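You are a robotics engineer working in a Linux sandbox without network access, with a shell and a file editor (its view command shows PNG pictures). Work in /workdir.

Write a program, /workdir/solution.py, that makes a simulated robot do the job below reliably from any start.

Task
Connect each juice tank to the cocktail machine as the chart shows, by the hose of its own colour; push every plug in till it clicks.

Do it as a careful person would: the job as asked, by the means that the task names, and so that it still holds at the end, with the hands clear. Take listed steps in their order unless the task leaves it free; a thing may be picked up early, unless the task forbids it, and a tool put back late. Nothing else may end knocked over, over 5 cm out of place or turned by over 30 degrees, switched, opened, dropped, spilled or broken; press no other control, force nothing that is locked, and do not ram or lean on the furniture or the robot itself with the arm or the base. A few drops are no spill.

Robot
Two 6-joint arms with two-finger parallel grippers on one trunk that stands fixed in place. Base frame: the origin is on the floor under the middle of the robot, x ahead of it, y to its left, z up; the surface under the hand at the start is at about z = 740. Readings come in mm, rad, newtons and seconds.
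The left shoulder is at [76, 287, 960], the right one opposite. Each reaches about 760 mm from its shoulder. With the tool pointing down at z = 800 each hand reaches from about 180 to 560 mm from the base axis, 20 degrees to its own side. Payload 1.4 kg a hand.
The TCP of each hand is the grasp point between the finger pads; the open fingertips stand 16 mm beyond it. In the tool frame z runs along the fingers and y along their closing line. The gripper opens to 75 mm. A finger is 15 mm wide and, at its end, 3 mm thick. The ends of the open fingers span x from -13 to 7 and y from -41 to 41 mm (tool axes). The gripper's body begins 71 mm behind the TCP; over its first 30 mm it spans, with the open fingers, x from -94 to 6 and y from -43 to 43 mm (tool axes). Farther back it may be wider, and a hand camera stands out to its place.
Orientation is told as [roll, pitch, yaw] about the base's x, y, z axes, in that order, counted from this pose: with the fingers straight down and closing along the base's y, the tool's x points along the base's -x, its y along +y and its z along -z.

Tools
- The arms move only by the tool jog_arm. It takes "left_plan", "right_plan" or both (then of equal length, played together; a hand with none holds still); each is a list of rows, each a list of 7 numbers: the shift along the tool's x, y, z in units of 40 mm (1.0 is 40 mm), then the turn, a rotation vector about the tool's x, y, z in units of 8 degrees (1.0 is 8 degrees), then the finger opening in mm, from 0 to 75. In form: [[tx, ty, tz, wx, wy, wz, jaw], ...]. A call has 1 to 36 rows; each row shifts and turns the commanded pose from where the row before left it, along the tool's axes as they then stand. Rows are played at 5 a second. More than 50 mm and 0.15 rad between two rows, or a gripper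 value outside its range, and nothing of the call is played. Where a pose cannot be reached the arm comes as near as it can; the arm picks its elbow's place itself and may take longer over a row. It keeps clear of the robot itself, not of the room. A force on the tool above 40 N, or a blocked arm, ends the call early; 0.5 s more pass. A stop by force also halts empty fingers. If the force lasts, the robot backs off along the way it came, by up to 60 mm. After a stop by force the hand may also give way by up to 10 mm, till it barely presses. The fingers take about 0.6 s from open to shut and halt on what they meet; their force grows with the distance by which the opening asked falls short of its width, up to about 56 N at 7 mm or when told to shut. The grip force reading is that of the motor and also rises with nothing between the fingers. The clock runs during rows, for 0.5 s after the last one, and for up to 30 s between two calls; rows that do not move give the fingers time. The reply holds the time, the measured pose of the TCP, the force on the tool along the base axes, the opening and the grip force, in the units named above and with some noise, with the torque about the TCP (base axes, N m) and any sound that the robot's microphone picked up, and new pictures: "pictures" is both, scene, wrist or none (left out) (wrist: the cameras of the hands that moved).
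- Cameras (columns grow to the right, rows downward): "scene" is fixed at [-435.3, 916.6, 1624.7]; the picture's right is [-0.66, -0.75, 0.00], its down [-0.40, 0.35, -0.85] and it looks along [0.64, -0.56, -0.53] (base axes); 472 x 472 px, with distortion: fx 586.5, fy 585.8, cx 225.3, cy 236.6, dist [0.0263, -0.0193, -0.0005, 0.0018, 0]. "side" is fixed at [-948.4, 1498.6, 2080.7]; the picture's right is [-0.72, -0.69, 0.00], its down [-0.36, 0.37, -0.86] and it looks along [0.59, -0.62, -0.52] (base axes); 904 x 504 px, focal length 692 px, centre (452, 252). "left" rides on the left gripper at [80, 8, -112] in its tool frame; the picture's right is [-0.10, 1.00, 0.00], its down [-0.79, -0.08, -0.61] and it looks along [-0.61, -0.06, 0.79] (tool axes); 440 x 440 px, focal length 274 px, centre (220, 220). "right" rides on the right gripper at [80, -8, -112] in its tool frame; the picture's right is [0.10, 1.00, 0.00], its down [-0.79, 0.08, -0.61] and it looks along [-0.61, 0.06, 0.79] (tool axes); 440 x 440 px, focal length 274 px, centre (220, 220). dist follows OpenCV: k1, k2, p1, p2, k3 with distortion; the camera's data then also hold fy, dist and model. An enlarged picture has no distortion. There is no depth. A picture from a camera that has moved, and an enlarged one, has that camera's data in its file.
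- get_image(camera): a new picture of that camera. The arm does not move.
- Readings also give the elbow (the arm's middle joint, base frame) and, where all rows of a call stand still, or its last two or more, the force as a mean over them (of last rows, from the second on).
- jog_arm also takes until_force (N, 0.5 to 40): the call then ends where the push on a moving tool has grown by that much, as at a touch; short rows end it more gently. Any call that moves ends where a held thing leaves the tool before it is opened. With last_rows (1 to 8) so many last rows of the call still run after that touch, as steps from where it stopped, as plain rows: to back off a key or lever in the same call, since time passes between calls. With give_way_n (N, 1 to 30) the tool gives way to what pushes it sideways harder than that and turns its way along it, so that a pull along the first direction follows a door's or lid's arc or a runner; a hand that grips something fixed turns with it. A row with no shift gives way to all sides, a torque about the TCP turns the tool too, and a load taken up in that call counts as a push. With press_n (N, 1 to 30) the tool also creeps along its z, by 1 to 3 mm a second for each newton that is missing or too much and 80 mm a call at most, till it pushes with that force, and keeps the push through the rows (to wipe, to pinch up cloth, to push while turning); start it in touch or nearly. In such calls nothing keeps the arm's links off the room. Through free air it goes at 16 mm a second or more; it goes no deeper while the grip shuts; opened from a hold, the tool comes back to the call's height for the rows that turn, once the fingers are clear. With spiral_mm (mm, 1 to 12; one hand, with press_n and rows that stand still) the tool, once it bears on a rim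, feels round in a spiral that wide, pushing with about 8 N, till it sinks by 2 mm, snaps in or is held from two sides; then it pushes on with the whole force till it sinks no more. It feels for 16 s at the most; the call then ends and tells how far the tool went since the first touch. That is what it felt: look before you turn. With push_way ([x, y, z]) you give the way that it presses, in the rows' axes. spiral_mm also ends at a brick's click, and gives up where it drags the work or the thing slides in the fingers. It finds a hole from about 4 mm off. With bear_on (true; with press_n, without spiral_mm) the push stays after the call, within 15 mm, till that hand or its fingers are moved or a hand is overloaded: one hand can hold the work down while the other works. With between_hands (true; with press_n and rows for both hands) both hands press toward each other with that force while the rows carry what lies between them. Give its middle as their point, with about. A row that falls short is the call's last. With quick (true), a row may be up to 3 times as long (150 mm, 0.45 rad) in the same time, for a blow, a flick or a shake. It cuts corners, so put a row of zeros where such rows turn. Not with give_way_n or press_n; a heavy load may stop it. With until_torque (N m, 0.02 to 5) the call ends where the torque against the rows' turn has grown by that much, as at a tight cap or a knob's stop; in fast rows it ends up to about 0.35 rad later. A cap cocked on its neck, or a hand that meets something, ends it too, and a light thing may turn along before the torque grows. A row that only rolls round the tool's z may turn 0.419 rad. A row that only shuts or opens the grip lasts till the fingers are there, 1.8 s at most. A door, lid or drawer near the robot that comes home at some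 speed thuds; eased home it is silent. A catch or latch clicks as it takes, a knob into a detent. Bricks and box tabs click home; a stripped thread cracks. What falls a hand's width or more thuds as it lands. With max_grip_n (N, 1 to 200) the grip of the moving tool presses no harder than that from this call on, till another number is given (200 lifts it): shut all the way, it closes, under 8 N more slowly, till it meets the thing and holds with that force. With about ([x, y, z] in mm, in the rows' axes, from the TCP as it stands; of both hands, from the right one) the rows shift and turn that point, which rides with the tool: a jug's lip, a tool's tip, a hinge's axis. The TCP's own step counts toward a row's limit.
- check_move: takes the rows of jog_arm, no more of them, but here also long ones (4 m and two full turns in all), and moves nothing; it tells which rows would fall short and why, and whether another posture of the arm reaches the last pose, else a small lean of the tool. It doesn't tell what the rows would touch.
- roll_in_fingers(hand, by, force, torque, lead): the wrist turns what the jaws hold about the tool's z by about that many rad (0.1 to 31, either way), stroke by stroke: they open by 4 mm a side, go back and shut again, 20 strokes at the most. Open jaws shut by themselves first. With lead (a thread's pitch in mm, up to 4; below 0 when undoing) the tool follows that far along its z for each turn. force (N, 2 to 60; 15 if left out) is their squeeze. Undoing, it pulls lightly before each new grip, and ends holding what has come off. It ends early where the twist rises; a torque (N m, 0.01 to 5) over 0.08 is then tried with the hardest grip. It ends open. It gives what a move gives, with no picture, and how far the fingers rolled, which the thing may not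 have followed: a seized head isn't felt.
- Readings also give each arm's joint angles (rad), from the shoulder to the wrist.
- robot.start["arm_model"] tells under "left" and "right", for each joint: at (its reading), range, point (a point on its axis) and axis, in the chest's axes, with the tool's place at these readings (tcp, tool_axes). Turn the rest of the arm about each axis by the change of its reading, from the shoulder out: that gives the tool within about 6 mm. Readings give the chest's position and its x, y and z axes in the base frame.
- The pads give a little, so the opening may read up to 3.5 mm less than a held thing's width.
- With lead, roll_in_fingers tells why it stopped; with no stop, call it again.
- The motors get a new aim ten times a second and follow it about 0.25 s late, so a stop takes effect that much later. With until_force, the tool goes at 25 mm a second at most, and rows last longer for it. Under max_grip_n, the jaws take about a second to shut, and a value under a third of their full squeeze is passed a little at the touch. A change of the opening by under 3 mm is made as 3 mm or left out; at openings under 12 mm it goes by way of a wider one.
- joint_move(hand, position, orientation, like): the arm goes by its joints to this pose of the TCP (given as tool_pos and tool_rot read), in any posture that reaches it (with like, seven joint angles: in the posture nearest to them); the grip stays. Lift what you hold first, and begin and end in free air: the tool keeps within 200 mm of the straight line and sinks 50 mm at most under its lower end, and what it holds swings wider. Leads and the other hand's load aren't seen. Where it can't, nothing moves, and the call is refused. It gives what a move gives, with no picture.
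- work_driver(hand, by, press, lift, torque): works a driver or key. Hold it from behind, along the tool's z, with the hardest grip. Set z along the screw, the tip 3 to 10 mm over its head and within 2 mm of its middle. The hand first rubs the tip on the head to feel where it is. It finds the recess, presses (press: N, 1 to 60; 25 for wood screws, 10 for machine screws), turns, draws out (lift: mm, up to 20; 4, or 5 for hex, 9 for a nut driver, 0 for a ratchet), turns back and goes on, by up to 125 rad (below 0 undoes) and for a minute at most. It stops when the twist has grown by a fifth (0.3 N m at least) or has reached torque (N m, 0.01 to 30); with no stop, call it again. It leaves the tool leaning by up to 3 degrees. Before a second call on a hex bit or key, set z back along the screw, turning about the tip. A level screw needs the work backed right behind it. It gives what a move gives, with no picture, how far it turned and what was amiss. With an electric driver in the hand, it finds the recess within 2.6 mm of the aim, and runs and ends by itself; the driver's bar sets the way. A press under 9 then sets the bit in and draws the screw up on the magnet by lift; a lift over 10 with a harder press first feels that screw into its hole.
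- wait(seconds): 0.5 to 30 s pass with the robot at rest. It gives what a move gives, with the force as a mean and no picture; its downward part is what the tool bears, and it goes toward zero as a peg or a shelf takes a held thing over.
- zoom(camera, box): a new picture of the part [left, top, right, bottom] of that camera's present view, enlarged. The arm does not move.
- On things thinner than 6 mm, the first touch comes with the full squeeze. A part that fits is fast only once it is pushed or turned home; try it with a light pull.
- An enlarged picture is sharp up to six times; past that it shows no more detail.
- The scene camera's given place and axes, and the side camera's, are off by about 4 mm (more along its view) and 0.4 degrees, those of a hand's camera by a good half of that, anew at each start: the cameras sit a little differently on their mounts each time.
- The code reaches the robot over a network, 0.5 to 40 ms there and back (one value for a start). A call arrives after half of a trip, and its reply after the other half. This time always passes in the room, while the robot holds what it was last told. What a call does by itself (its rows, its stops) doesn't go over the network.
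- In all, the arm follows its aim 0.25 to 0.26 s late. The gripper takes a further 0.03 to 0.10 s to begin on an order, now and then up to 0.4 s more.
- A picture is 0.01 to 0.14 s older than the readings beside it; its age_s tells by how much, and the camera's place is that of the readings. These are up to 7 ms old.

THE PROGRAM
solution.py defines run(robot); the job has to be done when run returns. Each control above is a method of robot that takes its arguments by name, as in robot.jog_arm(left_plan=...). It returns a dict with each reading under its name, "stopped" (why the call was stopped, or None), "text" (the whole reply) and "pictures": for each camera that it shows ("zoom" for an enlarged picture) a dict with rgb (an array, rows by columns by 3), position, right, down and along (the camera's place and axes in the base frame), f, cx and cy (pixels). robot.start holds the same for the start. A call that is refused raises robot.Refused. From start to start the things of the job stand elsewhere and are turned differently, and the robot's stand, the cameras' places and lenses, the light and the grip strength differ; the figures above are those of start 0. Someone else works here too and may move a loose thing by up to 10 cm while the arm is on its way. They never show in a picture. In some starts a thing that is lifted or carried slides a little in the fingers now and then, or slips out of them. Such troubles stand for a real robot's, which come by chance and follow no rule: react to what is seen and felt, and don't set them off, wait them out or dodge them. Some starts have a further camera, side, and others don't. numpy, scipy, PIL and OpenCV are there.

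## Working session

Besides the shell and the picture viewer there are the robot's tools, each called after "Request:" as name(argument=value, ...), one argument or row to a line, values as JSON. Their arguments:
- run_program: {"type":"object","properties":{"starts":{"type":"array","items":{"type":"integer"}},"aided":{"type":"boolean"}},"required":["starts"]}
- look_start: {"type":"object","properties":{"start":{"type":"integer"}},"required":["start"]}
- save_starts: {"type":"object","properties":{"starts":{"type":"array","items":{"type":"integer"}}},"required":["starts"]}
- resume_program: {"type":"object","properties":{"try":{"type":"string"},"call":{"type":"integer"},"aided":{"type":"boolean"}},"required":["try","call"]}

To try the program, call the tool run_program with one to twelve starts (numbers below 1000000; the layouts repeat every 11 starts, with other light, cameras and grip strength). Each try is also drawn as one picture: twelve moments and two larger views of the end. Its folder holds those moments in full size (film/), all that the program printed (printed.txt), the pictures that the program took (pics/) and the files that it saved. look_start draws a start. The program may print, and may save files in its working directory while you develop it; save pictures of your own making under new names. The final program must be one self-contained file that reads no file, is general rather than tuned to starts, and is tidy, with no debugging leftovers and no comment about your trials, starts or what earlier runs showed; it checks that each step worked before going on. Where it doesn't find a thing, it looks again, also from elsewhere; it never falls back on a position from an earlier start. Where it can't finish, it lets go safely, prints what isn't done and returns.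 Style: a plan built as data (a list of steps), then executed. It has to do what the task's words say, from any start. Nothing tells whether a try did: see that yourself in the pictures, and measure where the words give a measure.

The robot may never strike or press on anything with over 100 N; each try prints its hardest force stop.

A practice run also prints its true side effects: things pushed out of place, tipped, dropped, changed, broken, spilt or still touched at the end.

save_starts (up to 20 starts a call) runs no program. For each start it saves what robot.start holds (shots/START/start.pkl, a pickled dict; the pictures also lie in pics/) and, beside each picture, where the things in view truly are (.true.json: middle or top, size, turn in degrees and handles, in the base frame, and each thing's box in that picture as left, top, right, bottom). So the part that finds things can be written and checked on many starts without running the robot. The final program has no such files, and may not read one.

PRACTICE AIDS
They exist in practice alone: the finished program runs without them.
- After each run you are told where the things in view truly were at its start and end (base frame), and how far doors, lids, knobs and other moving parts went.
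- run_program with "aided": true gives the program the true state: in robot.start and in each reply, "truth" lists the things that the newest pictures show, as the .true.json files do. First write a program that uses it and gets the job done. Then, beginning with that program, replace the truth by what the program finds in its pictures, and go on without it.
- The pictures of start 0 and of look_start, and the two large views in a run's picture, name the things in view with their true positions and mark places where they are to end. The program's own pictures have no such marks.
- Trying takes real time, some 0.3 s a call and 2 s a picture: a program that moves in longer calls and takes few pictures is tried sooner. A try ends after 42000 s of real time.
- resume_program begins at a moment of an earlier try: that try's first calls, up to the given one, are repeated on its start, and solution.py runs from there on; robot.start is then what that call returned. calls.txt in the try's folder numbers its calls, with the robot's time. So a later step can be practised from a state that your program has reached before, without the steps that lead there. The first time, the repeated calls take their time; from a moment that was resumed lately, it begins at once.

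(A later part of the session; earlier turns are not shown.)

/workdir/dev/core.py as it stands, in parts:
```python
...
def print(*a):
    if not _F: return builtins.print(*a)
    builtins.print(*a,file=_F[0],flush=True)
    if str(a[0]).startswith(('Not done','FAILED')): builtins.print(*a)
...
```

Request:
run_program(
  starts=[330,331,332,333,334,335,336,337,338,339,340],
)

```text
start 330: the program ran to its end; ended at 1167 s after 901 calls; force stops 0; side effects: none; picture: runs/035_start330/film.png
truly, at the start (base frame, mm): green hose middle [289.0, 388.0, 744.0]; green hose plug middle [406.0, 392.0, 748.0], turned -103.0 degrees; green hose plug middle [393.0, 334.0, 748.0], turned -103.0 degrees; red hose middle [295.0, 146.0, 746.0]; red hose plug middle [394.0, 209.0, 748.0], turned -72.0 degrees; red hose plug middle [412.0, 150.0, 748.0], turned -74.0 degrees; orange hose middle [296.0, 66.0, 746.0]; orange hose plug middle [410.0, 44.0, 749.0], turned -115.0 degrees; orange hose plug middle [389.0, -6.0, 748.0], turned -114.0 degrees; yellow hose middle [275.0, -219.0, 751.0]; yellow hose plug middle [389.0, -182.0, 750.0], turned -55.0 degrees; yellow hose plug middle [343.0, -117.0, 748.0], turned -49.0 degrees; blue hose middle [262.0, -259.0, 744.0]; blue hose plug middle [378.0, -278.0, 748.0], turned -84.0 degrees; blue hose plug middle [372.0, -223.0, 749.0], turned -86.0 degrees; purple hose middle [258.0, -395.0, 744.0]
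truly, at the end (base frame, mm): green hose middle [370.0, 213.0, 766.0]; green hose plug middle [476.0, 323.0, 780.0], turned -91.0 degrees; green hose plug middle [466.0, 87.0, 780.0], turned -94.0 degrees; red hose middle [369.0, 125.0, 765.0]; red hose plug middle [473.0, 243.0, 780.0], turned -91.0 degrees; red hose plug middle [463.0, -3.0, 780.0], turned -94.0 degrees; orange hose middle [361.0, 60.0, 762.0]; orange hose plug middle [470.0, 163.0, 780.0], turned -92.0 degrees; orange hose plug middle [461.0, -49.0, 780.0], turned -93.0 degrees; yellow hose middle [360.0, -83.0, 767.0]; yellow hose plug middle [454.0, -216.0, 780.0], turned -93.0 degrees; yellow hose plug middle [464.0, 41.0, 780.0], turned -92.0 degrees; blue hose middle [348.0, -189.0, 764.0]; blue hose plug middle [450.0, -296.0, 780.0], turned -93.0 degrees; blue hose plug middle [459.0, -94.0, 780.0], turned -92.0 degrees; purple hose middle [349.0, -252.0, 766.0]
All twelve plugs are home; 12 were heard to click.

start 331: the program ran to its end; ended at 1192 s after 921 calls; force stops 0; side effects: none; picture: runs/035_start331/film.png
truly, at the start (base frame, mm): green hose middle [253.0, 306.0, 744.0]; green hose plug middle [368.0, 330.0, 748.0], turned -93.0 degrees; green hose plug middle [365.0, 271.0, 748.0], turned -93.0 degrees; red hose middle [281.0, 180.0, 746.0]; red hose plug middle [389.0, 204.0, 748.0], turned -92.0 degrees; red hose plug middle [395.0, 183.0, 749.0], turned -76.0 degrees; orange hose middle [304.0, 89.0, 744.0]; orange hose plug middle [419.0, 105.0, 748.0], turned -97.0 degrees; orange hose plug middle [415.0, 48.0, 748.0], turned -96.0 degrees; yellow hose middle [329.0, 33.0, 751.0]; yellow hose plug middle [428.0, -20.0, 749.0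], turned 53.0 degrees; yellow hose plug middle [428.0, 10.0, 750.0], turned 88.0 degrees; blue hose middle [269.0, -161.0, 744.0]; blue hose plug middle [373.0, -221.0, 748.0], turned -106.0 degrees; blue hose plug middle [380.0, -168.0, 748.0], turned -111.0 degrees; purple hose middle [281.0, -337.0, 744.0]
truly, at the end (base frame, mm): green hose middle [385.0, 227.0, 766.0]; green hose plug middle [492.0, 337.0, 780.0], turned -91.0 degrees; green hose plug middle [480.0, 101.0, 780.0], turned -94.0 degrees; red hose middle [383.0, 140.0, 765.0]; red hose plug middle [488.0, 257.0, 780.0], turned -91.0 degrees; red hose plug middle [476.0, 11.0, 780.0], turned -94.0 degrees; orange hose middle [375.0, 76.0, 762.0]; orange hose plug middle [484.0, 177.0, 780.0], turned -92.0 degrees; orange hose plug middle [474.0, -34.0, 780.0], turned -93.0 degrees; yellow hose middle [374.0, -70.0, 767.0]; yellow hose plug middle [478.0, 55.0, 780.0], turned 89.0 degrees; yellow hose plug middle [465.0, -201.0, 780.0], turned 86.0 degrees; blue hose middle [360.0, -174.0, 763.0]; blue hose plug middle [462.0, -282.0, 780.0], turned -94.0 degrees; blue hose plug middle [472.0, -80.0, 780.0], turned -92.0 degrees; purple hose middle [361.0, -237.0, 766.0]
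All twelve plugs are home; 12 were heard to click.

start 332: the program ran to its end; ended at 1030 s after 828 calls; force stops 0; side effects: none; picture: runs/035_start332/film.png
truly, at the start (base frame, mm): green hose middle [250.0, 377.0, 747.0]; green hose plug middle [349.0, 350.0, 751.0], turned 84.0 degrees; green hose plug middle [340.0, 314.0, 749.0], turned 47.0 degrees; red hose middle [282.0, 221.0, 744.0]; red hose plug middle [391.0, 261.0, 748.0], turned -86.0 degrees; red hose plug middle [398.0, 201.0, 748.0], turned -84.0 degrees; orange hose middle [290.0, 88.0, 744.0]; orange hose plug middle [407.0, 84.0, 748.0], turned -107.0 degrees; orange hose plug middle [390.0, 26.0, 748.0], turned -107.0 degrees; yellow hose middle [258.0, -47.0, 744.0]; yellow hose plug middle [370.0, -82.0, 748.0], turned -93.0 degrees; yellow hose plug middle [373.0, -22.0, 748.0], turned -93.0 degrees; blue hose middle [268.0, -178.0, 744.0]; blue hose plug middle [367.0, -242.0, 748.0], turned -108.0 degrees; blue hose plug middle [385.0, -185.0, 748.0], turned -108.0 degrees; purple hose middle [291.0, -418.0, 744.0]
truly, at the end (base frame, mm): green hose middle [359.0, 248.0, 769.0]; green hose plug middle [463.0, 129.0, 780.0], turned 90.0 degrees; green hose plug middle [457.0, 365.0, 780.0], turned 93.0 degrees; red hose middle [363.0, 161.0, 765.0]; red hose plug middle [459.0, 285.0, 780.0], turned -87.0 degrees; red hose plug middle [465.0, 39.0, 780.0], turned -90.0 degrees; orange hose middle [359.0, 96.0, 762.0]; orange hose plug middle [461.0, 205.0, 780.0], turned -87.0 degrees; orange hose plug middle [466.0, -6.0, 780.0], turned -89.0 degrees; yellow hose middle [369.0, -48.0, 768.0]; yellow hose plug middle [470.0, -174.0, 780.0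], turned -90.0 degrees; yellow hose plug middle [464.0, 83.0, 780.0], turned -87.0 degrees; blue hose middle [363.0, -154.0, 765.0]; blue hose plug middle [472.0, -254.0, 780.0], turned -89.0 degrees; blue hose plug middle [467.0, -52.0, 780.0], turned -88.0 degrees; purple hose middle [369.0, -217.0, 767.0]
All twelve plugs are home; 12 were heard to click.

start 333: the program ran to its end; ended at 1238 s after 945 calls; force stops 0; side effects: none; picture: runs/035_start333/film.png
truly, at the start (base frame, mm): green hose middle [297.0, 370.0, 744.0]; green hose plug middle [403.0, 420.0, 748.0], turned -79.0 degrees; green hose plug middle [414.0, 361.0, 748.0], turned -79.0 degrees; red hose middle [277.0, 157.0, 744.0]; red hose plug middle [375.0, 221.0, 748.0], turned -72.0 degrees; red hose plug middle [394.0, 164.0, 748.0], turned -72.0 degrees; orange hose middle [301.0, 19.0, 744.0]; orange hose plug middle [397.0, 87.0, 748.0], turned -70.0 degrees; orange hose plug middle [418.0, 30.0, 748.0], turned -70.0 degrees; yellow hose middle [281.0, -97.0, 744.0]; yellow hose plug middle [398.0, -104.0, 748.0], turned -79.0 degrees; yellow hose plug middle [387.0, -45.0, 748.0], turned -79.0 degrees; blue hose middle [286.0, -235.0, 746.0]; blue hose plug middle [363.0, -153.0, 749.0], turned -28.0 degrees; blue hose plug middle [338.0, -136.0, 748.0], turned -43.0 degrees; purple hose middle [284.0, -269.0, 746.0]
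truly, at the end (base frame, mm): green hose middle [359.0, 258.0, 765.0]; green hose plug middle [459.0, 374.0, 780.0], turned -88.0 degrees; green hose plug middle [461.0, 137.0, 780.0], turned -91.0 degrees; red hose middle [362.0, 170.0, 764.0]; red hose plug middle [460.0, 294.0, 780.0], turned -88.0 degrees; red hose plug middle [462.0, 47.0, 780.0], turned -91.0 degrees; orange hose middle [357.0, 106.0, 761.0]; orange hose plug middle [461.0, 214.0, 780.0], turned -88.0 degrees; orange hose plug middle [463.0, 2.0, 780.0], turned -90.0 degrees; yellow hose middle [364.0, -37.0, 766.0]; yellow hose plug middle [465.0, -165.0, 780.0], turned -91.0 degrees; blue hose middle [358.0, -145.0, 763.0]; blue hose plug middle [465.0, -246.0, 780.0], turned -90.0 degrees; blue hose plug middle [463.0, -44.0, 780.0], turned -89.0 degrees; purple hose middle [362.0, -207.0, 765.0]; purple hose plug middle [466.0, -325.0, 780.0], turned -91.0 degrees
All twelve plugs are home; 12 were heard to click.

start 334: the program ran to its end; ended at 1156 s after 889 calls; force stops 2, the hardest at 40 N; side effects: none; picture: runs/035_start334/film.png
truly, at the start (base frame, mm): green hose middle [276.0, 410.0, 744.0]; green hose plug middle [394.0, 403.0, 748.0], turned -108.0 degrees; green hose plug middle [375.0, 346.0, 748.0], turned -108.0 degrees; red hose middle [276.0, 170.0, 744.0]; red hose plug middle [381.0, 222.0, 748.0], turned -78.0 degrees; red hose plug middle [393.0, 164.0, 748.0], turned -78.0 degrees; orange hose middle [238.0, 43.0, 744.0]; orange hose plug middle [350.0, 79.0, 748.0], turned -87.0 degrees; orange hose plug middle [353.0, 20.0, 748.0], turned -87.0 degrees; yellow hose middle [285.0, -116.0, 751.0]; yellow hose plug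 middle [393.0, -80.0, 749.0], turned -58.0 degrees; yellow hose plug middle [375.0, -44.0, 749.0], turned -65.0 degrees; blue hose middle [294.0, -150.0, 756.0]; blue hose plug middle [414.0, -183.0, 749.0], turned -94.0 degrees; blue hose plug middle [402.0, -115.0, 750.0], turned -90.0 degrees; purple hose middle [292.0, -212.0, 749.0]
truly, at the end (base frame, mm): green hose middle [349.0, 259.0, 767.0]; green hose plug middle [446.0, 377.0, 780.0], turned -87.0 degrees; green hose plug middle [454.0, 140.0, 780.0], turned -89.0 degrees; red hose middle [354.0, 172.0, 766.0]; red hose plug middle [449.0, 297.0, 780.0], turned -86.0 degrees; red hose plug middle [458.0, 51.0, 780.0], turned -89.0 degrees; orange hose middle [351.0, 107.0, 763.0]; orange hose plug middle [452.0, 217.0, 780.0], turned -87.0 degrees; orange hose plug middle [459.0, 5.0, 780.0], turned -88.0 degrees; yellow hose middle [362.0, -37.0, 767.0]; yellow hose plug middle [465.0, -162.0, 780.0], turned -89.0 degrees; yellow hose plug middle [456.0, 95.0, 780.0], turned -87.0 degrees; blue hose middle [358.0, -143.0, 765.0]; blue hose plug middle [468.0, -242.0, 780.0], turned -89.0 degrees; blue hose plug middle [461.0, -40.0, 780.0], turned -87.0 degrees; purple hose middle [364.0, -206.0, 766.0]
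All twelve plugs are home; 12 were heard to click.

start 335: the program ran to its end; ended at 1220 s after 944 calls; force stops 0; side effects: none; picture: runs/035_start335/film.png
truly, at the start (base frame, mm): green hose middle [288.0, 340.0, 744.0]; green hose plug middle [400.0, 375.0, 748.0], turned -87.0 degrees; green hose plug middle [402.0, 316.0, 748.0], turned -87.0 degrees; red hose middle [302.0, 219.0, 746.0]; red hose plug middle [413.0, 269.0, 748.0], turned -78.0 degrees; red hose plug middle [413.0, 216.0, 749.0], turned -75.0 degrees; orange hose middle [298.0, 127.0, 746.0]; orange hose plug middle [412.0, 118.0, 748.0], turned -109.0 degrees; orange hose plug middle [402.0, 74.0, 748.0], turned -104.0 degrees; yellow hose middle [260.0, -11.0, 744.0]; yellow hose plug middle [357.0, -78.0, 748.0], turned -110.0 degrees; yellow hose plug middle [377.0, -21.0, 748.0], turned -110.0 degrees; blue hose middle [298.0, -201.0, 744.0]; blue hose plug middle [403.0, -252.0, 748.0], turned -101.0 degrees; blue hose plug middle [415.0, -194.0, 748.0], turned -101.0 degrees; purple hose middle [254.0, -324.0, 744.0]
truly, at the end (base frame, mm): green hose middle [368.0, 203.0, 766.0]; green hose plug middle [476.0, 312.0, 780.0], turned -92.0 degrees; green hose plug middle [462.0, 76.0, 780.0], turned -95.0 degrees; red hose middle [365.0, 116.0, 764.0]; red hose plug middle [471.0, 232.0, 780.0], turned -92.0 degrees; red hose plug middle [457.0, -14.0, 780.0], turned -95.0 degrees; orange hose middle [356.0, 51.0, 761.0]; orange hose plug middle [466.0, 152.0, 780.0], turned -92.0 degrees; orange hose plug middle [454.0, -59.0, 780.0], turned -94.0 degrees; yellow hose middle [353.0, -91.0, 766.0]; yellow hose plug middle [444.0,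 -226.0, 780.0], turned -94.0 degrees; yellow hose plug middle [459.0, 30.0, 780.0], turned -92.0 degrees; blue hose middle [339.0, -198.0, 763.0]; blue hose plug middle [439.0, -306.0, 780.0], turned -94.0 degrees; blue hose plug middle [452.0, -105.0, 780.0], turned -93.0 degrees; purple hose middle [339.0, -261.0, 765.0]
All twelve plugs are home; 12 were heard to click.

start 336: the program ran to its end; ended at 1174 s after 900 calls; force stops 0; side effects: none; picture: runs/035_start336/film.png
truly, at the start (base frame, mm): green hose middle [303.0, 379.0, 744.0]; green hose plug middle [421.0, 383.0, 748.0], turned -103.0 degrees; green hose plug middle [408.0, 325.0, 748.0], turned -103.0 degrees; red hose middle [312.0, 216.0, 744.0]; red hose plug middle [418.0, 265.0, 748.0], turned -80.0 degrees; red hose plug middle [429.0, 207.0, 748.0], turned -80.0 degrees; orange hose middle [291.0, 37.0, 744.0]; orange hose plug middle [400.0, 90.0, 748.0], turned -78.0 degrees; orange hose plug middle [404.0, 31.0, 748.0], turned -76.0 degrees; yellow hose middle [337.0, -89.0, 752.0]; yellow hose plug middle [415.0, 5.0, 749.0], turned -23.0 degrees; yellow hose plug middle [322.0, 36.0, 749.0], turned -9.0 degrees; blue hose middle [265.0, -127.0, 744.0]; blue hose plug middle [377.0, -171.0, 748.0], turned -98.0 degrees; blue hose plug middle [378.0, -111.0, 748.0], turned -98.0 degrees; purple hose middle [254.0, -334.0, 744.0]
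truly, at the end (base frame, mm): green hose middle [361.0, 240.0, 764.0]; green hose plug middle [462.0, 355.0, 780.0], turned -89.0 degrees; green hose plug middle [462.0, 119.0, 780.0], turned -92.0 degrees; red hose middle [363.0, 153.0, 763.0]; red hose plug middle [462.0, 275.0, 780.0], turned -89.0 degrees; red hose plug middle [462.0, 29.0, 780.0], turned -92.0 degrees; orange hose middle [358.0, 89.0, 761.0]; orange hose plug middle [462.0, 195.0, 780.0], turned -89.0 degrees; orange hose plug middle [462.0, -16.0, 780.0], turned -91.0 degrees; yellow hose middle [363.0, -54.0, 766.0]; yellow hose plug middle [461.0, -184.0, 780.0], turned -91.0 degrees; yellow hose plug middle [462.0, 73.0, 780.0], turned -89.0 degrees; blue hose middle [354.0, -162.0, 763.0]; blue hose plug middle [461.0, -264.0, 780.0], turned -91.0 degrees; blue hose plug middle [461.0, -62.0, 780.0], turned -89.0 degrees; purple hose middle [358.0, -224.0, 765.0]
All twelve plugs are home; 12 were heard to click.

start 337: the program ran to its end; ended at 1140 s after 874 calls; force stops 0; side effects: none; picture: runs/035_start337/film.png
truly, at the start (base frame, mm): green hose middle [243.0, 422.0, 744.0]; green hose plug middle [350.0, 373.0, 748.0], turned -129.0 degrees; green hose plug middle [312.0, 328.0, 748.0], turned -129.0 degrees; red hose middle [328.0, 254.0, 744.0]; red hose plug middle [443.0, 272.0, 748.0], turned -96.0 degrees; red hose plug middle [437.0, 213.0, 748.0], turned -96.0 degrees; orange hose middle [256.0, 79.0, 744.0]; orange hose plug middle [362.0, 131.0, 748.0], turned -79.0 degrees; orange hose plug middle [373.0, 73.0, 748.0], turned -79.0 degrees; yellow hose middle [313.0, -108.0, 744.0]; yellow hose plug middle [436.0, -106.0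, 748.0], turned -60.0 degrees; yellow hose plug middle [406.0, -54.0, 748.0], turned -60.0 degrees; blue hose middle [251.0, -202.0, 744.0]; blue hose plug middle [364.0, -236.0, 749.0], turned -92.0 degrees; blue hose plug middle [364.0, -169.0, 748.0], turned -88.0 degrees; purple hose middle [282.0, -260.0, 746.0]
truly, at the end (base frame, mm): green hose middle [374.0, 253.0, 765.0]; green hose plug middle [474.0, 366.0, 780.0], turned -88.0 degrees; green hose plug middle [475.0, 130.0, 780.0], turned -91.0 degrees; red hose middle [377.0, 162.0, 764.0]; red hose plug middle [475.0, 286.0, 780.0], turned -88.0 degrees; red hose plug middle [477.0, 40.0, 780.0], turned -91.0 degrees; orange hose middle [372.0, 99.0, 762.0]; orange hose plug middle [476.0, 206.0, 780.0], turned -88.0 degrees; orange hose plug middle [478.0, -5.0, 780.0], turned -90.0 degrees; yellow hose middle [380.0, -37.0, 767.0]; yellow hose plug middle [479.0, -173.0, 780.0], turned -91.0 degrees; yellow hose plug middle [477.0, 84.0, 780.0], turned -88.0 degrees; blue hose middle [372.0, -152.0, 764.0]; blue hose plug middle [479.0, -253.0, 780.0], turned -90.0 degrees; blue hose plug middle [478.0, -51.0, 780.0], turned -89.0 degrees; purple hose middle [377.0, -214.0, 766.0]
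All twelve plugs are home; 12 were heard to click.

start 338: the program ran to its end; ended at 1270 s after 968 calls; force stops 0; side effects: none; picture: runs/035_start338/film.png
truly, at the start (base frame, mm): green hose middle [268.0, 338.0, 744.0]; green hose plug middle [365.0, 404.0, 748.0], turned -71.0 degrees; green hose plug middle [385.0, 347.0, 748.0], turned -71.0 degrees; red hose middle [308.0, 217.0, 747.0]; red hose plug middle [414.0, 253.0, 749.0], turned 116.0 degrees; red hose plug middle [408.0, 210.0, 751.0], turned 76.0 degrees; orange hose middle [273.0, 101.0, 744.0]; orange hose plug middle [391.0, 98.0, 748.0], turned -106.0 degrees; orange hose plug middle [375.0, 41.0, 748.0], turned -106.0 degrees; yellow hose middle [270.0, -71.0, 744.0]; yellow hose plug middle [385.0, -92.0, 748.0], turned -85.0 degrees; yellow hose plug middle [381.0, -32.0, 748.0], turned -86.0 degrees; blue hose middle [239.0, -248.0, 744.0]; blue hose plug middle [356.0, -257.0, 748.0], turned -80.0 degrees; blue hose plug middle [345.0, -198.0, 748.0], turned -80.0 degrees; purple hose middle [315.0, -260.0, 746.0]
truly, at the end (base frame, mm): green hose middle [341.0, 233.0, 765.0]; green hose plug middle [436.0, 353.0, 780.0], turned -86.0 degrees; green hose plug middle [448.0, 117.0, 780.0], turned -88.0 degrees; red hose middle [348.0, 148.0, 766.0]; red hose plug middle [453.0, 27.0, 780.0], turned 92.0 degrees; red hose plug middle [440.0, 273.0, 780.0], turned 94.0 degrees; orange hose middle [346.0, 80.0, 761.0]; orange hose plug middle [444.0, 193.0, 780.0], turned -86.0 degrees; orange hose plug middle [456.0, -18.0, 780.0], turned -87.0 degrees; yellow hose middle [359.0, -62.0, 770.0]; yellow hose plug middle [464.0, -185.0,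 780.0], turned -88.0 degrees; yellow hose plug middle [451.0, 71.0, 780.0], turned -86.0 degrees; blue hose middle [356.0, -168.0, 767.0]; blue hose plug middle [469.0, -265.0, 780.0], turned -88.0 degrees; blue hose plug middle [458.0, -64.0, 780.0], turned -87.0 degrees; purple hose middle [363.0, -237.0, 767.0]
All twelve plugs are home; 12 were heard to click.

start 339: the program ran to its end; ended at 974 s after 781 calls; force stops 0; side effects: none; picture: runs/035_start339/film.png
truly, at the start (base frame, mm): green hose middle [297.0, 311.0, 744.0]; green hose plug middle [396.0, 375.0, 748.0], turned -71.0 degrees; green hose plug middle [414.0, 318.0, 748.0], turned -73.0 degrees; red hose middle [305.0, 216.0, 747.0]; red hose plug middle [413.0, 192.0, 748.0], turned -117.0 degrees; red hose plug middle [408.0, 171.0, 748.0], turned -100.0 degrees; orange hose middle [253.0, 73.0, 744.0]; orange hose plug middle [370.0, 83.0, 748.0], turned -100.0 degrees; orange hose plug middle [360.0, 24.0, 748.0], turned -100.0 degrees; yellow hose middle [252.0, -139.0, 746.0]; yellow hose plug middle [363.0, -151.0, 749.0], turned -81.0 degrees; yellow hose plug middle [365.0, -106.0, 748.0], turned -88.0 degrees; blue hose middle [278.0, -180.0, 744.0]; blue hose plug middle [367.0, -253.0, 748.0], turned -112.0 degrees; blue hose plug middle [396.0, -200.0, 748.0], turned -115.0 degrees; purple hose middle [277.0, -448.0, 744.0]
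truly, at the end (base frame, mm): green hose middle [358.0, 205.0, 767.0]; green hose plug middle [464.0, 313.0, 780.0], turned -92.0 degrees; green hose plug middle [453.0, 77.0, 780.0], turned -94.0 degrees; red hose middle [356.0, 117.0, 765.0]; red hose plug middle [461.0, 233.0, 780.0], turned -92.0 degrees; red hose plug middle [449.0, -13.0, 780.0], turned -94.0 degrees; orange hose middle [348.0, 51.0, 762.0]; orange hose plug middle [457.0, 153.0, 780.0], turned -92.0 degrees; orange hose plug middle [447.0, -58.0, 780.0], turned -93.0 degrees; yellow hose middle [347.0, -91.0, 766.0]; yellow hose plug middle [440.0, -225.0, 780.0], turned -94.0 degrees; yellow hose plug middle [451.0, 31.0, 780.0], turned -92.0 degrees; blue hose middle [334.0, -199.0, 763.0]; blue hose plug middle [436.0, -306.0, 780.0], turned -93.0 degrees; blue hose plug middle [445.0, -104.0, 780.0], turned -92.0 degrees; purple hose middle [335.0, -261.0, 765.0]
All twelve plugs are home; 12 were heard to click.

start 340: the program ran to its end; ended at 1146 s after 890 calls; force stops 0; side effects: none; picture: runs/035_start340/film.png
truly, at the start (base frame, mm): green hose middle [300.0, 393.0, 744.0]; green hose plug middle [416.0, 376.0, 748.0], turned -113.0 degrees; green hose plug middle [392.0, 321.0, 748.0], turned -113.0 degrees; red hose middle [305.0, 185.0, 744.0]; red hose plug middle [395.0, 261.0, 748.0], turned -65.0 degrees; red hose plug middle [421.0, 206.0, 748.0], turned -66.0 degrees; orange hose middle [322.0, 67.0, 747.0]; orange hose plug middle [429.0, 106.0, 748.0], turned 117.0 degrees; orange hose plug middle [419.0, 58.0, 751.0], turned 75.0 degrees; yellow hose middle [295.0, -136.0, 744.0]; yellow hose plug middle [402.0, -98.0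, 748.0], turned -56.0 degrees; yellow hose plug middle [382.0, -55.0, 748.0], turned -60.0 degrees; blue hose middle [292.0, -243.0, 749.0]; blue hose plug middle [411.0, -237.0, 749.0], turned -73.0 degrees; blue hose plug middle [397.0, -189.0, 748.0], turned -78.0 degrees; purple hose middle [237.0, -279.0, 744.0]
truly, at the end (base frame, mm): green hose middle [375.0, 245.0, 766.0]; green hose plug middle [478.0, 359.0, 780.0], turned -89.0 degrees; green hose plug middle [475.0, 122.0, 780.0], turned -92.0 degrees; red hose middle [376.0, 158.0, 765.0]; red hose plug middle [477.0, 279.0, 780.0], turned -89.0 degrees; red hose plug middle [474.0, 32.0, 780.0], turned -92.0 degrees; orange hose middle [371.0, 93.0, 765.0]; orange hose plug middle [473.0, -13.0, 780.0], turned 89.0 degrees; orange hose plug middle [476.0, 199.0, 780.0], turned 90.0 degrees; yellow hose middle [374.0, -49.0, 767.0]; yellow hose plug middle [471.0, -180.0, 780.0], turned -92.0 degrees; yellow hose plug middle [475.0, 76.0, 780.0], turned -90.0 degrees; blue hose middle [362.0, -158.0, 766.0]; blue hose plug middle [470.0, -261.0, 780.0], turned -91.0 degrees; blue hose plug middle [473.0, -58.0, 780.0], turned -90.0 degrees; purple hose middle [368.0, -219.0, 768.0]
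All twelve plugs are home; 12 were heard to click.
```

```bash
cd /workdir && ls runs/035_start334 runs/035_start334/film | head -30 | tr '\n' ' '; echo; ls runs/035_start334/pics | tail -6 | tr '\n' ' '; echo; grep -v "s [a-z_]*$" runs/035_start334/calls.txt | head -5 | cut -c1-200; python3 - <<'EOF'
import glob,cv2,numpy as np,os
ims=[]
for s in range(330,341):
    P=sorted([p for p in glob.glob(f'/workdir/runs/035_start{s}/pics/*right*') if p.endswith(('png','jpg')) and 'zoom' not in p],key=lambda p:int(os.path.basename(p).split('_')[0]))
    print(s,len(P),end='; ')
    if P:
        im=cv2.imread(P[-5])[::-1,::-1][130:].copy(); cv2.putText(im,str(s),(4,300),0,.7,(0,255,255),2); ims.append(im)
if ims:
    ims+=[ims[0]*0]*(-len(ims)%3)
    cv2.imwrite('/workdir/tmp/a.png',np.vstack([np.hstack(ims[i:i+3]) for i in range(0,len(ims),3)]))
EOF
```

```text
runs/035_start334: calls.txt film film.png pics printed.txt solution.py  runs/035_start334/film: 00_0s.png 01_42s.png 02_90s.png 03_136s.png 04_190s.png 05_264s.png 06_409s.png 07_561s.png 08_692s.png 09_809s.png 10_995s.png 11_1156s.png 
940_zoom.json 940_zoom.png 943_left.json 943_left.png 944_zoom.json 944_zoom.png 
330 63; 331 77; 332 73; 333 75; 334 76; 335 72; 336 78; 337 70; 338 78; 339 63; 340 71; 
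```

View /workdir/runs/035_start338/film.png

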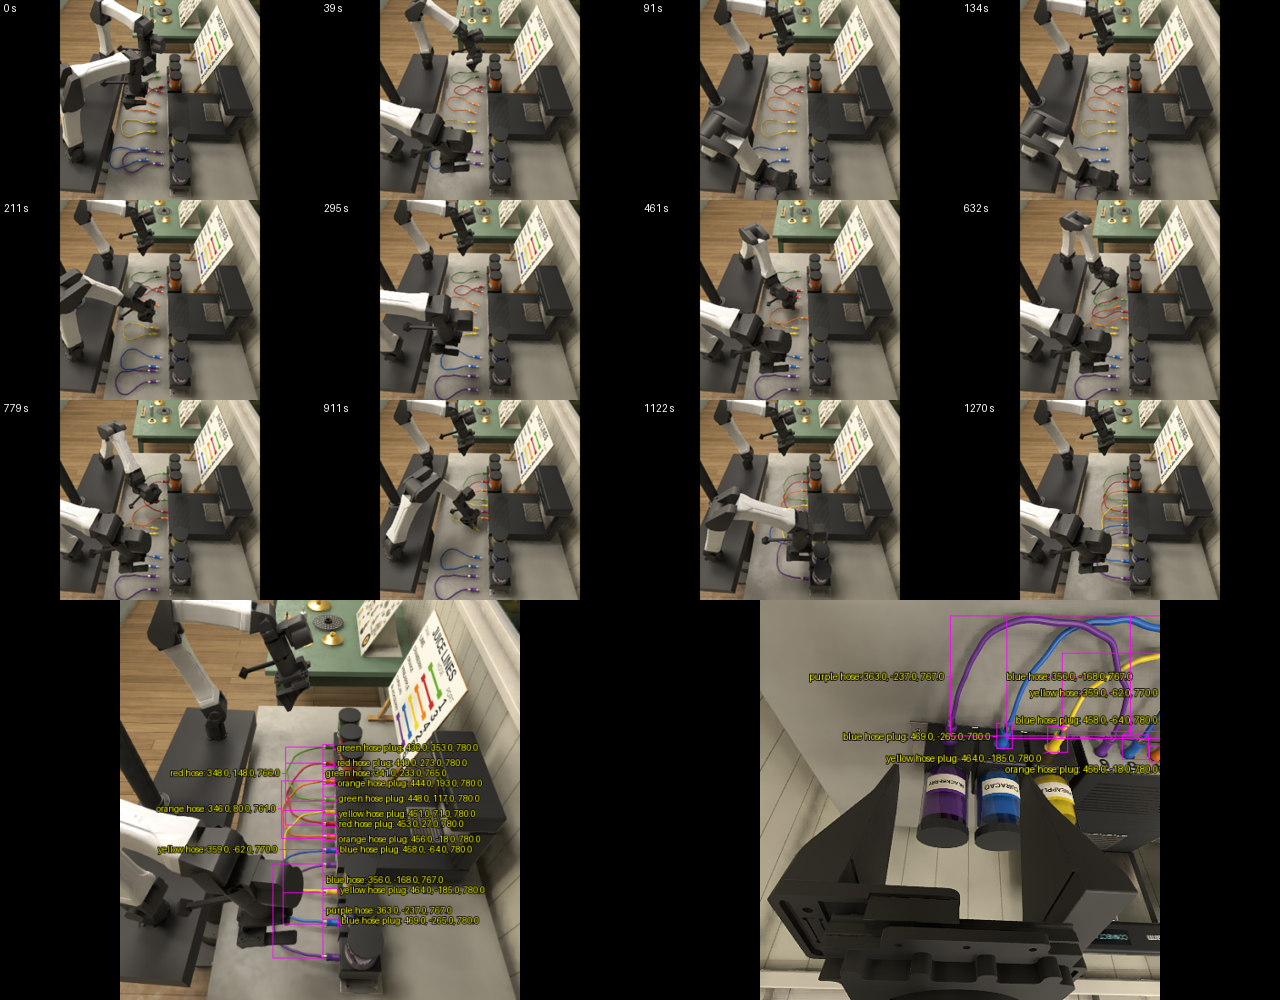

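View /workdir/tmp/a.png

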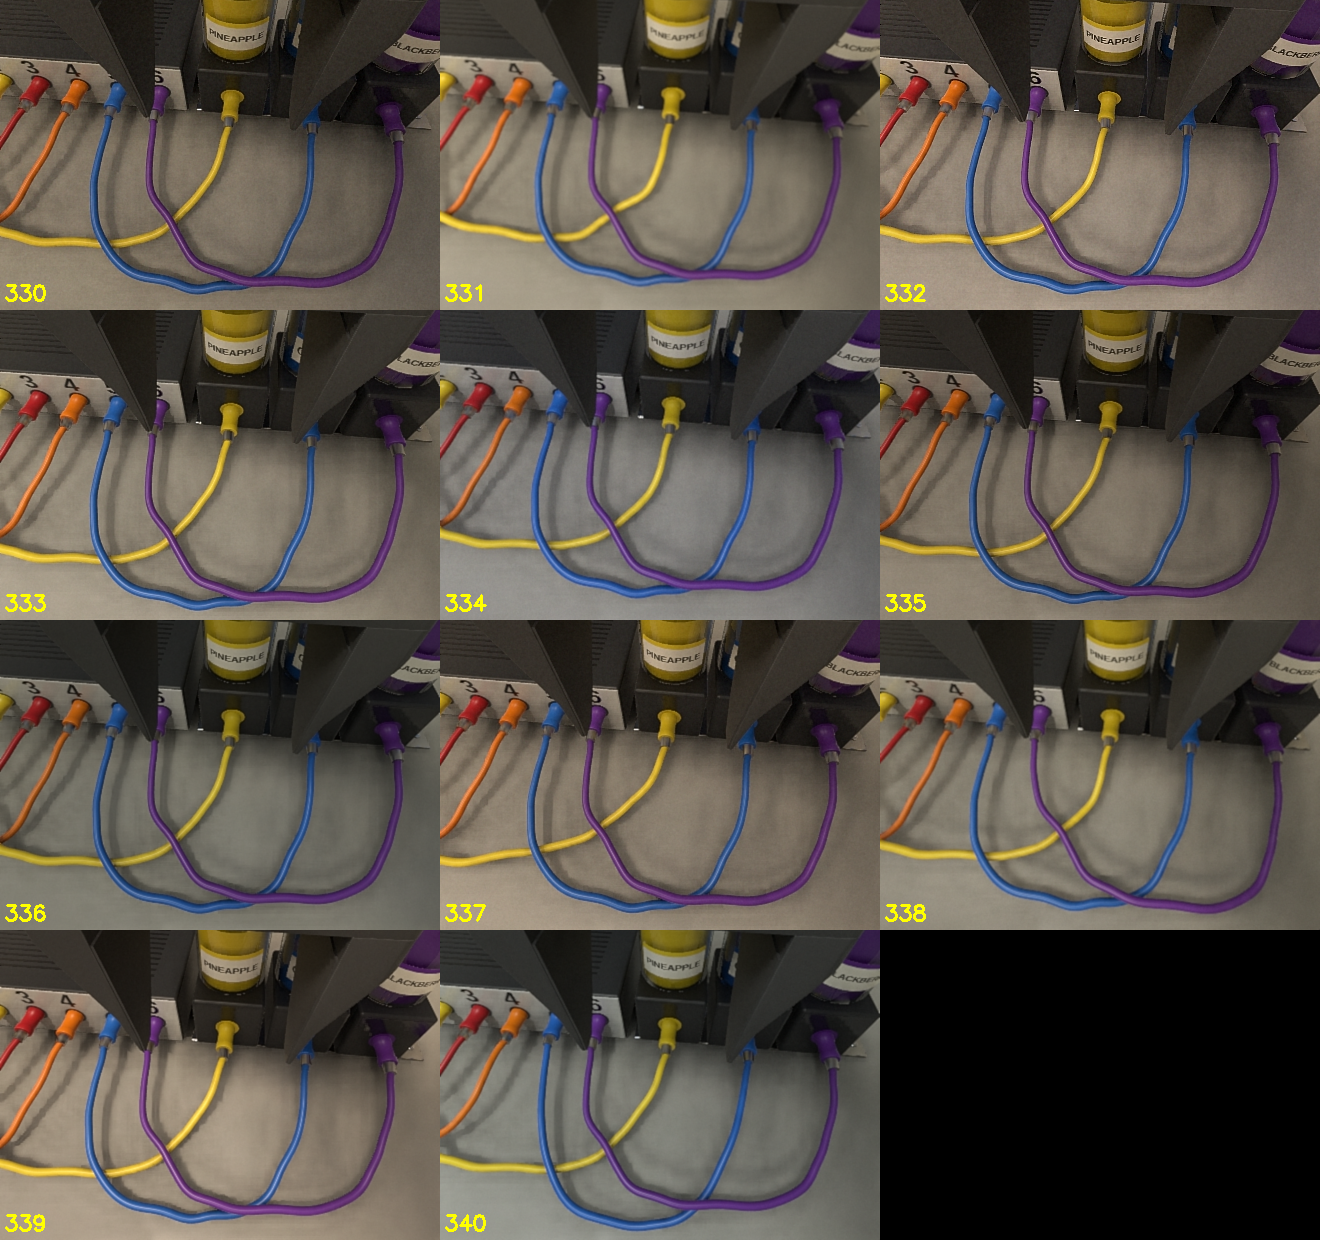

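```bash
cd /workdir && python3 - <<'EOF'
import glob,cv2,numpy as np,os
rows=[]
for s in range(330,341):
    P=sorted(glob.glob(f'/workdir/runs/035_start{s}/pics/*_zoom.png'),key=lambda p:int(os.path.basename(p).split('_')[0]))[-12:]
    r=np.hstack([cv2.resize(cv2.imread(p)[::-1,::-1][140:300,140:300],(106,106),interpolation=cv2.INTER_AREA) for p in P[::-1]]); cv2.putText(r,str(s),(2,14),0,.5,(0,255,255),1); rows.append(r)
cv2.imwrite('/workdir/tmp/b.png',np.vstack(rows))
EOF
cmp solution.py runs/035_start334/solution.py && echo same
```

```text
same
```

View /workdir/tmp/b.png

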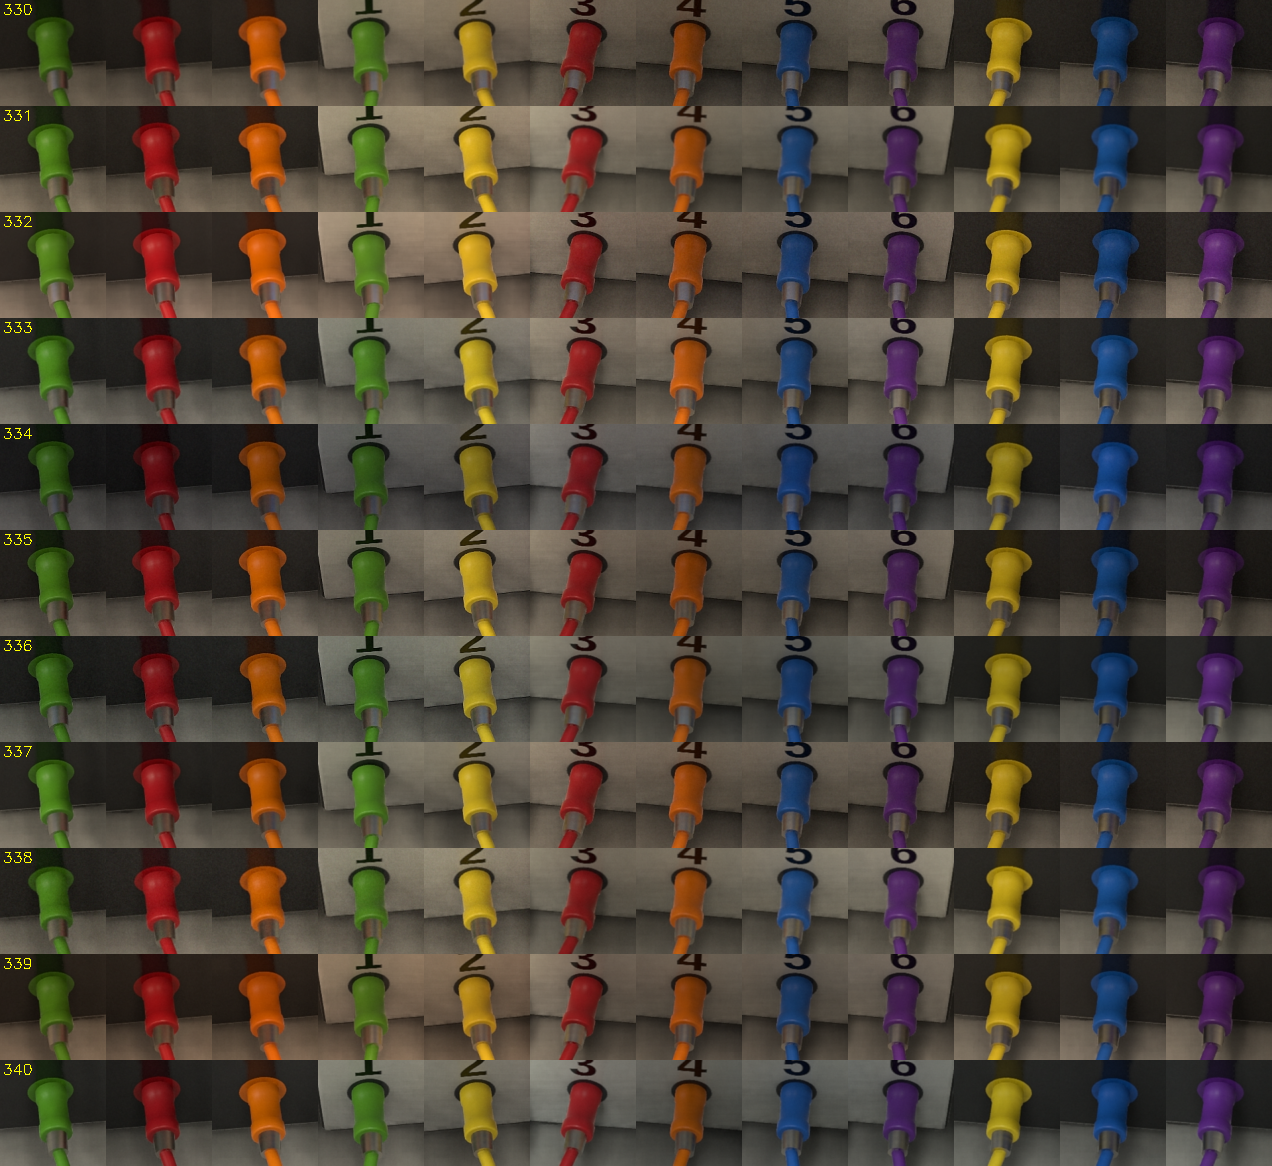

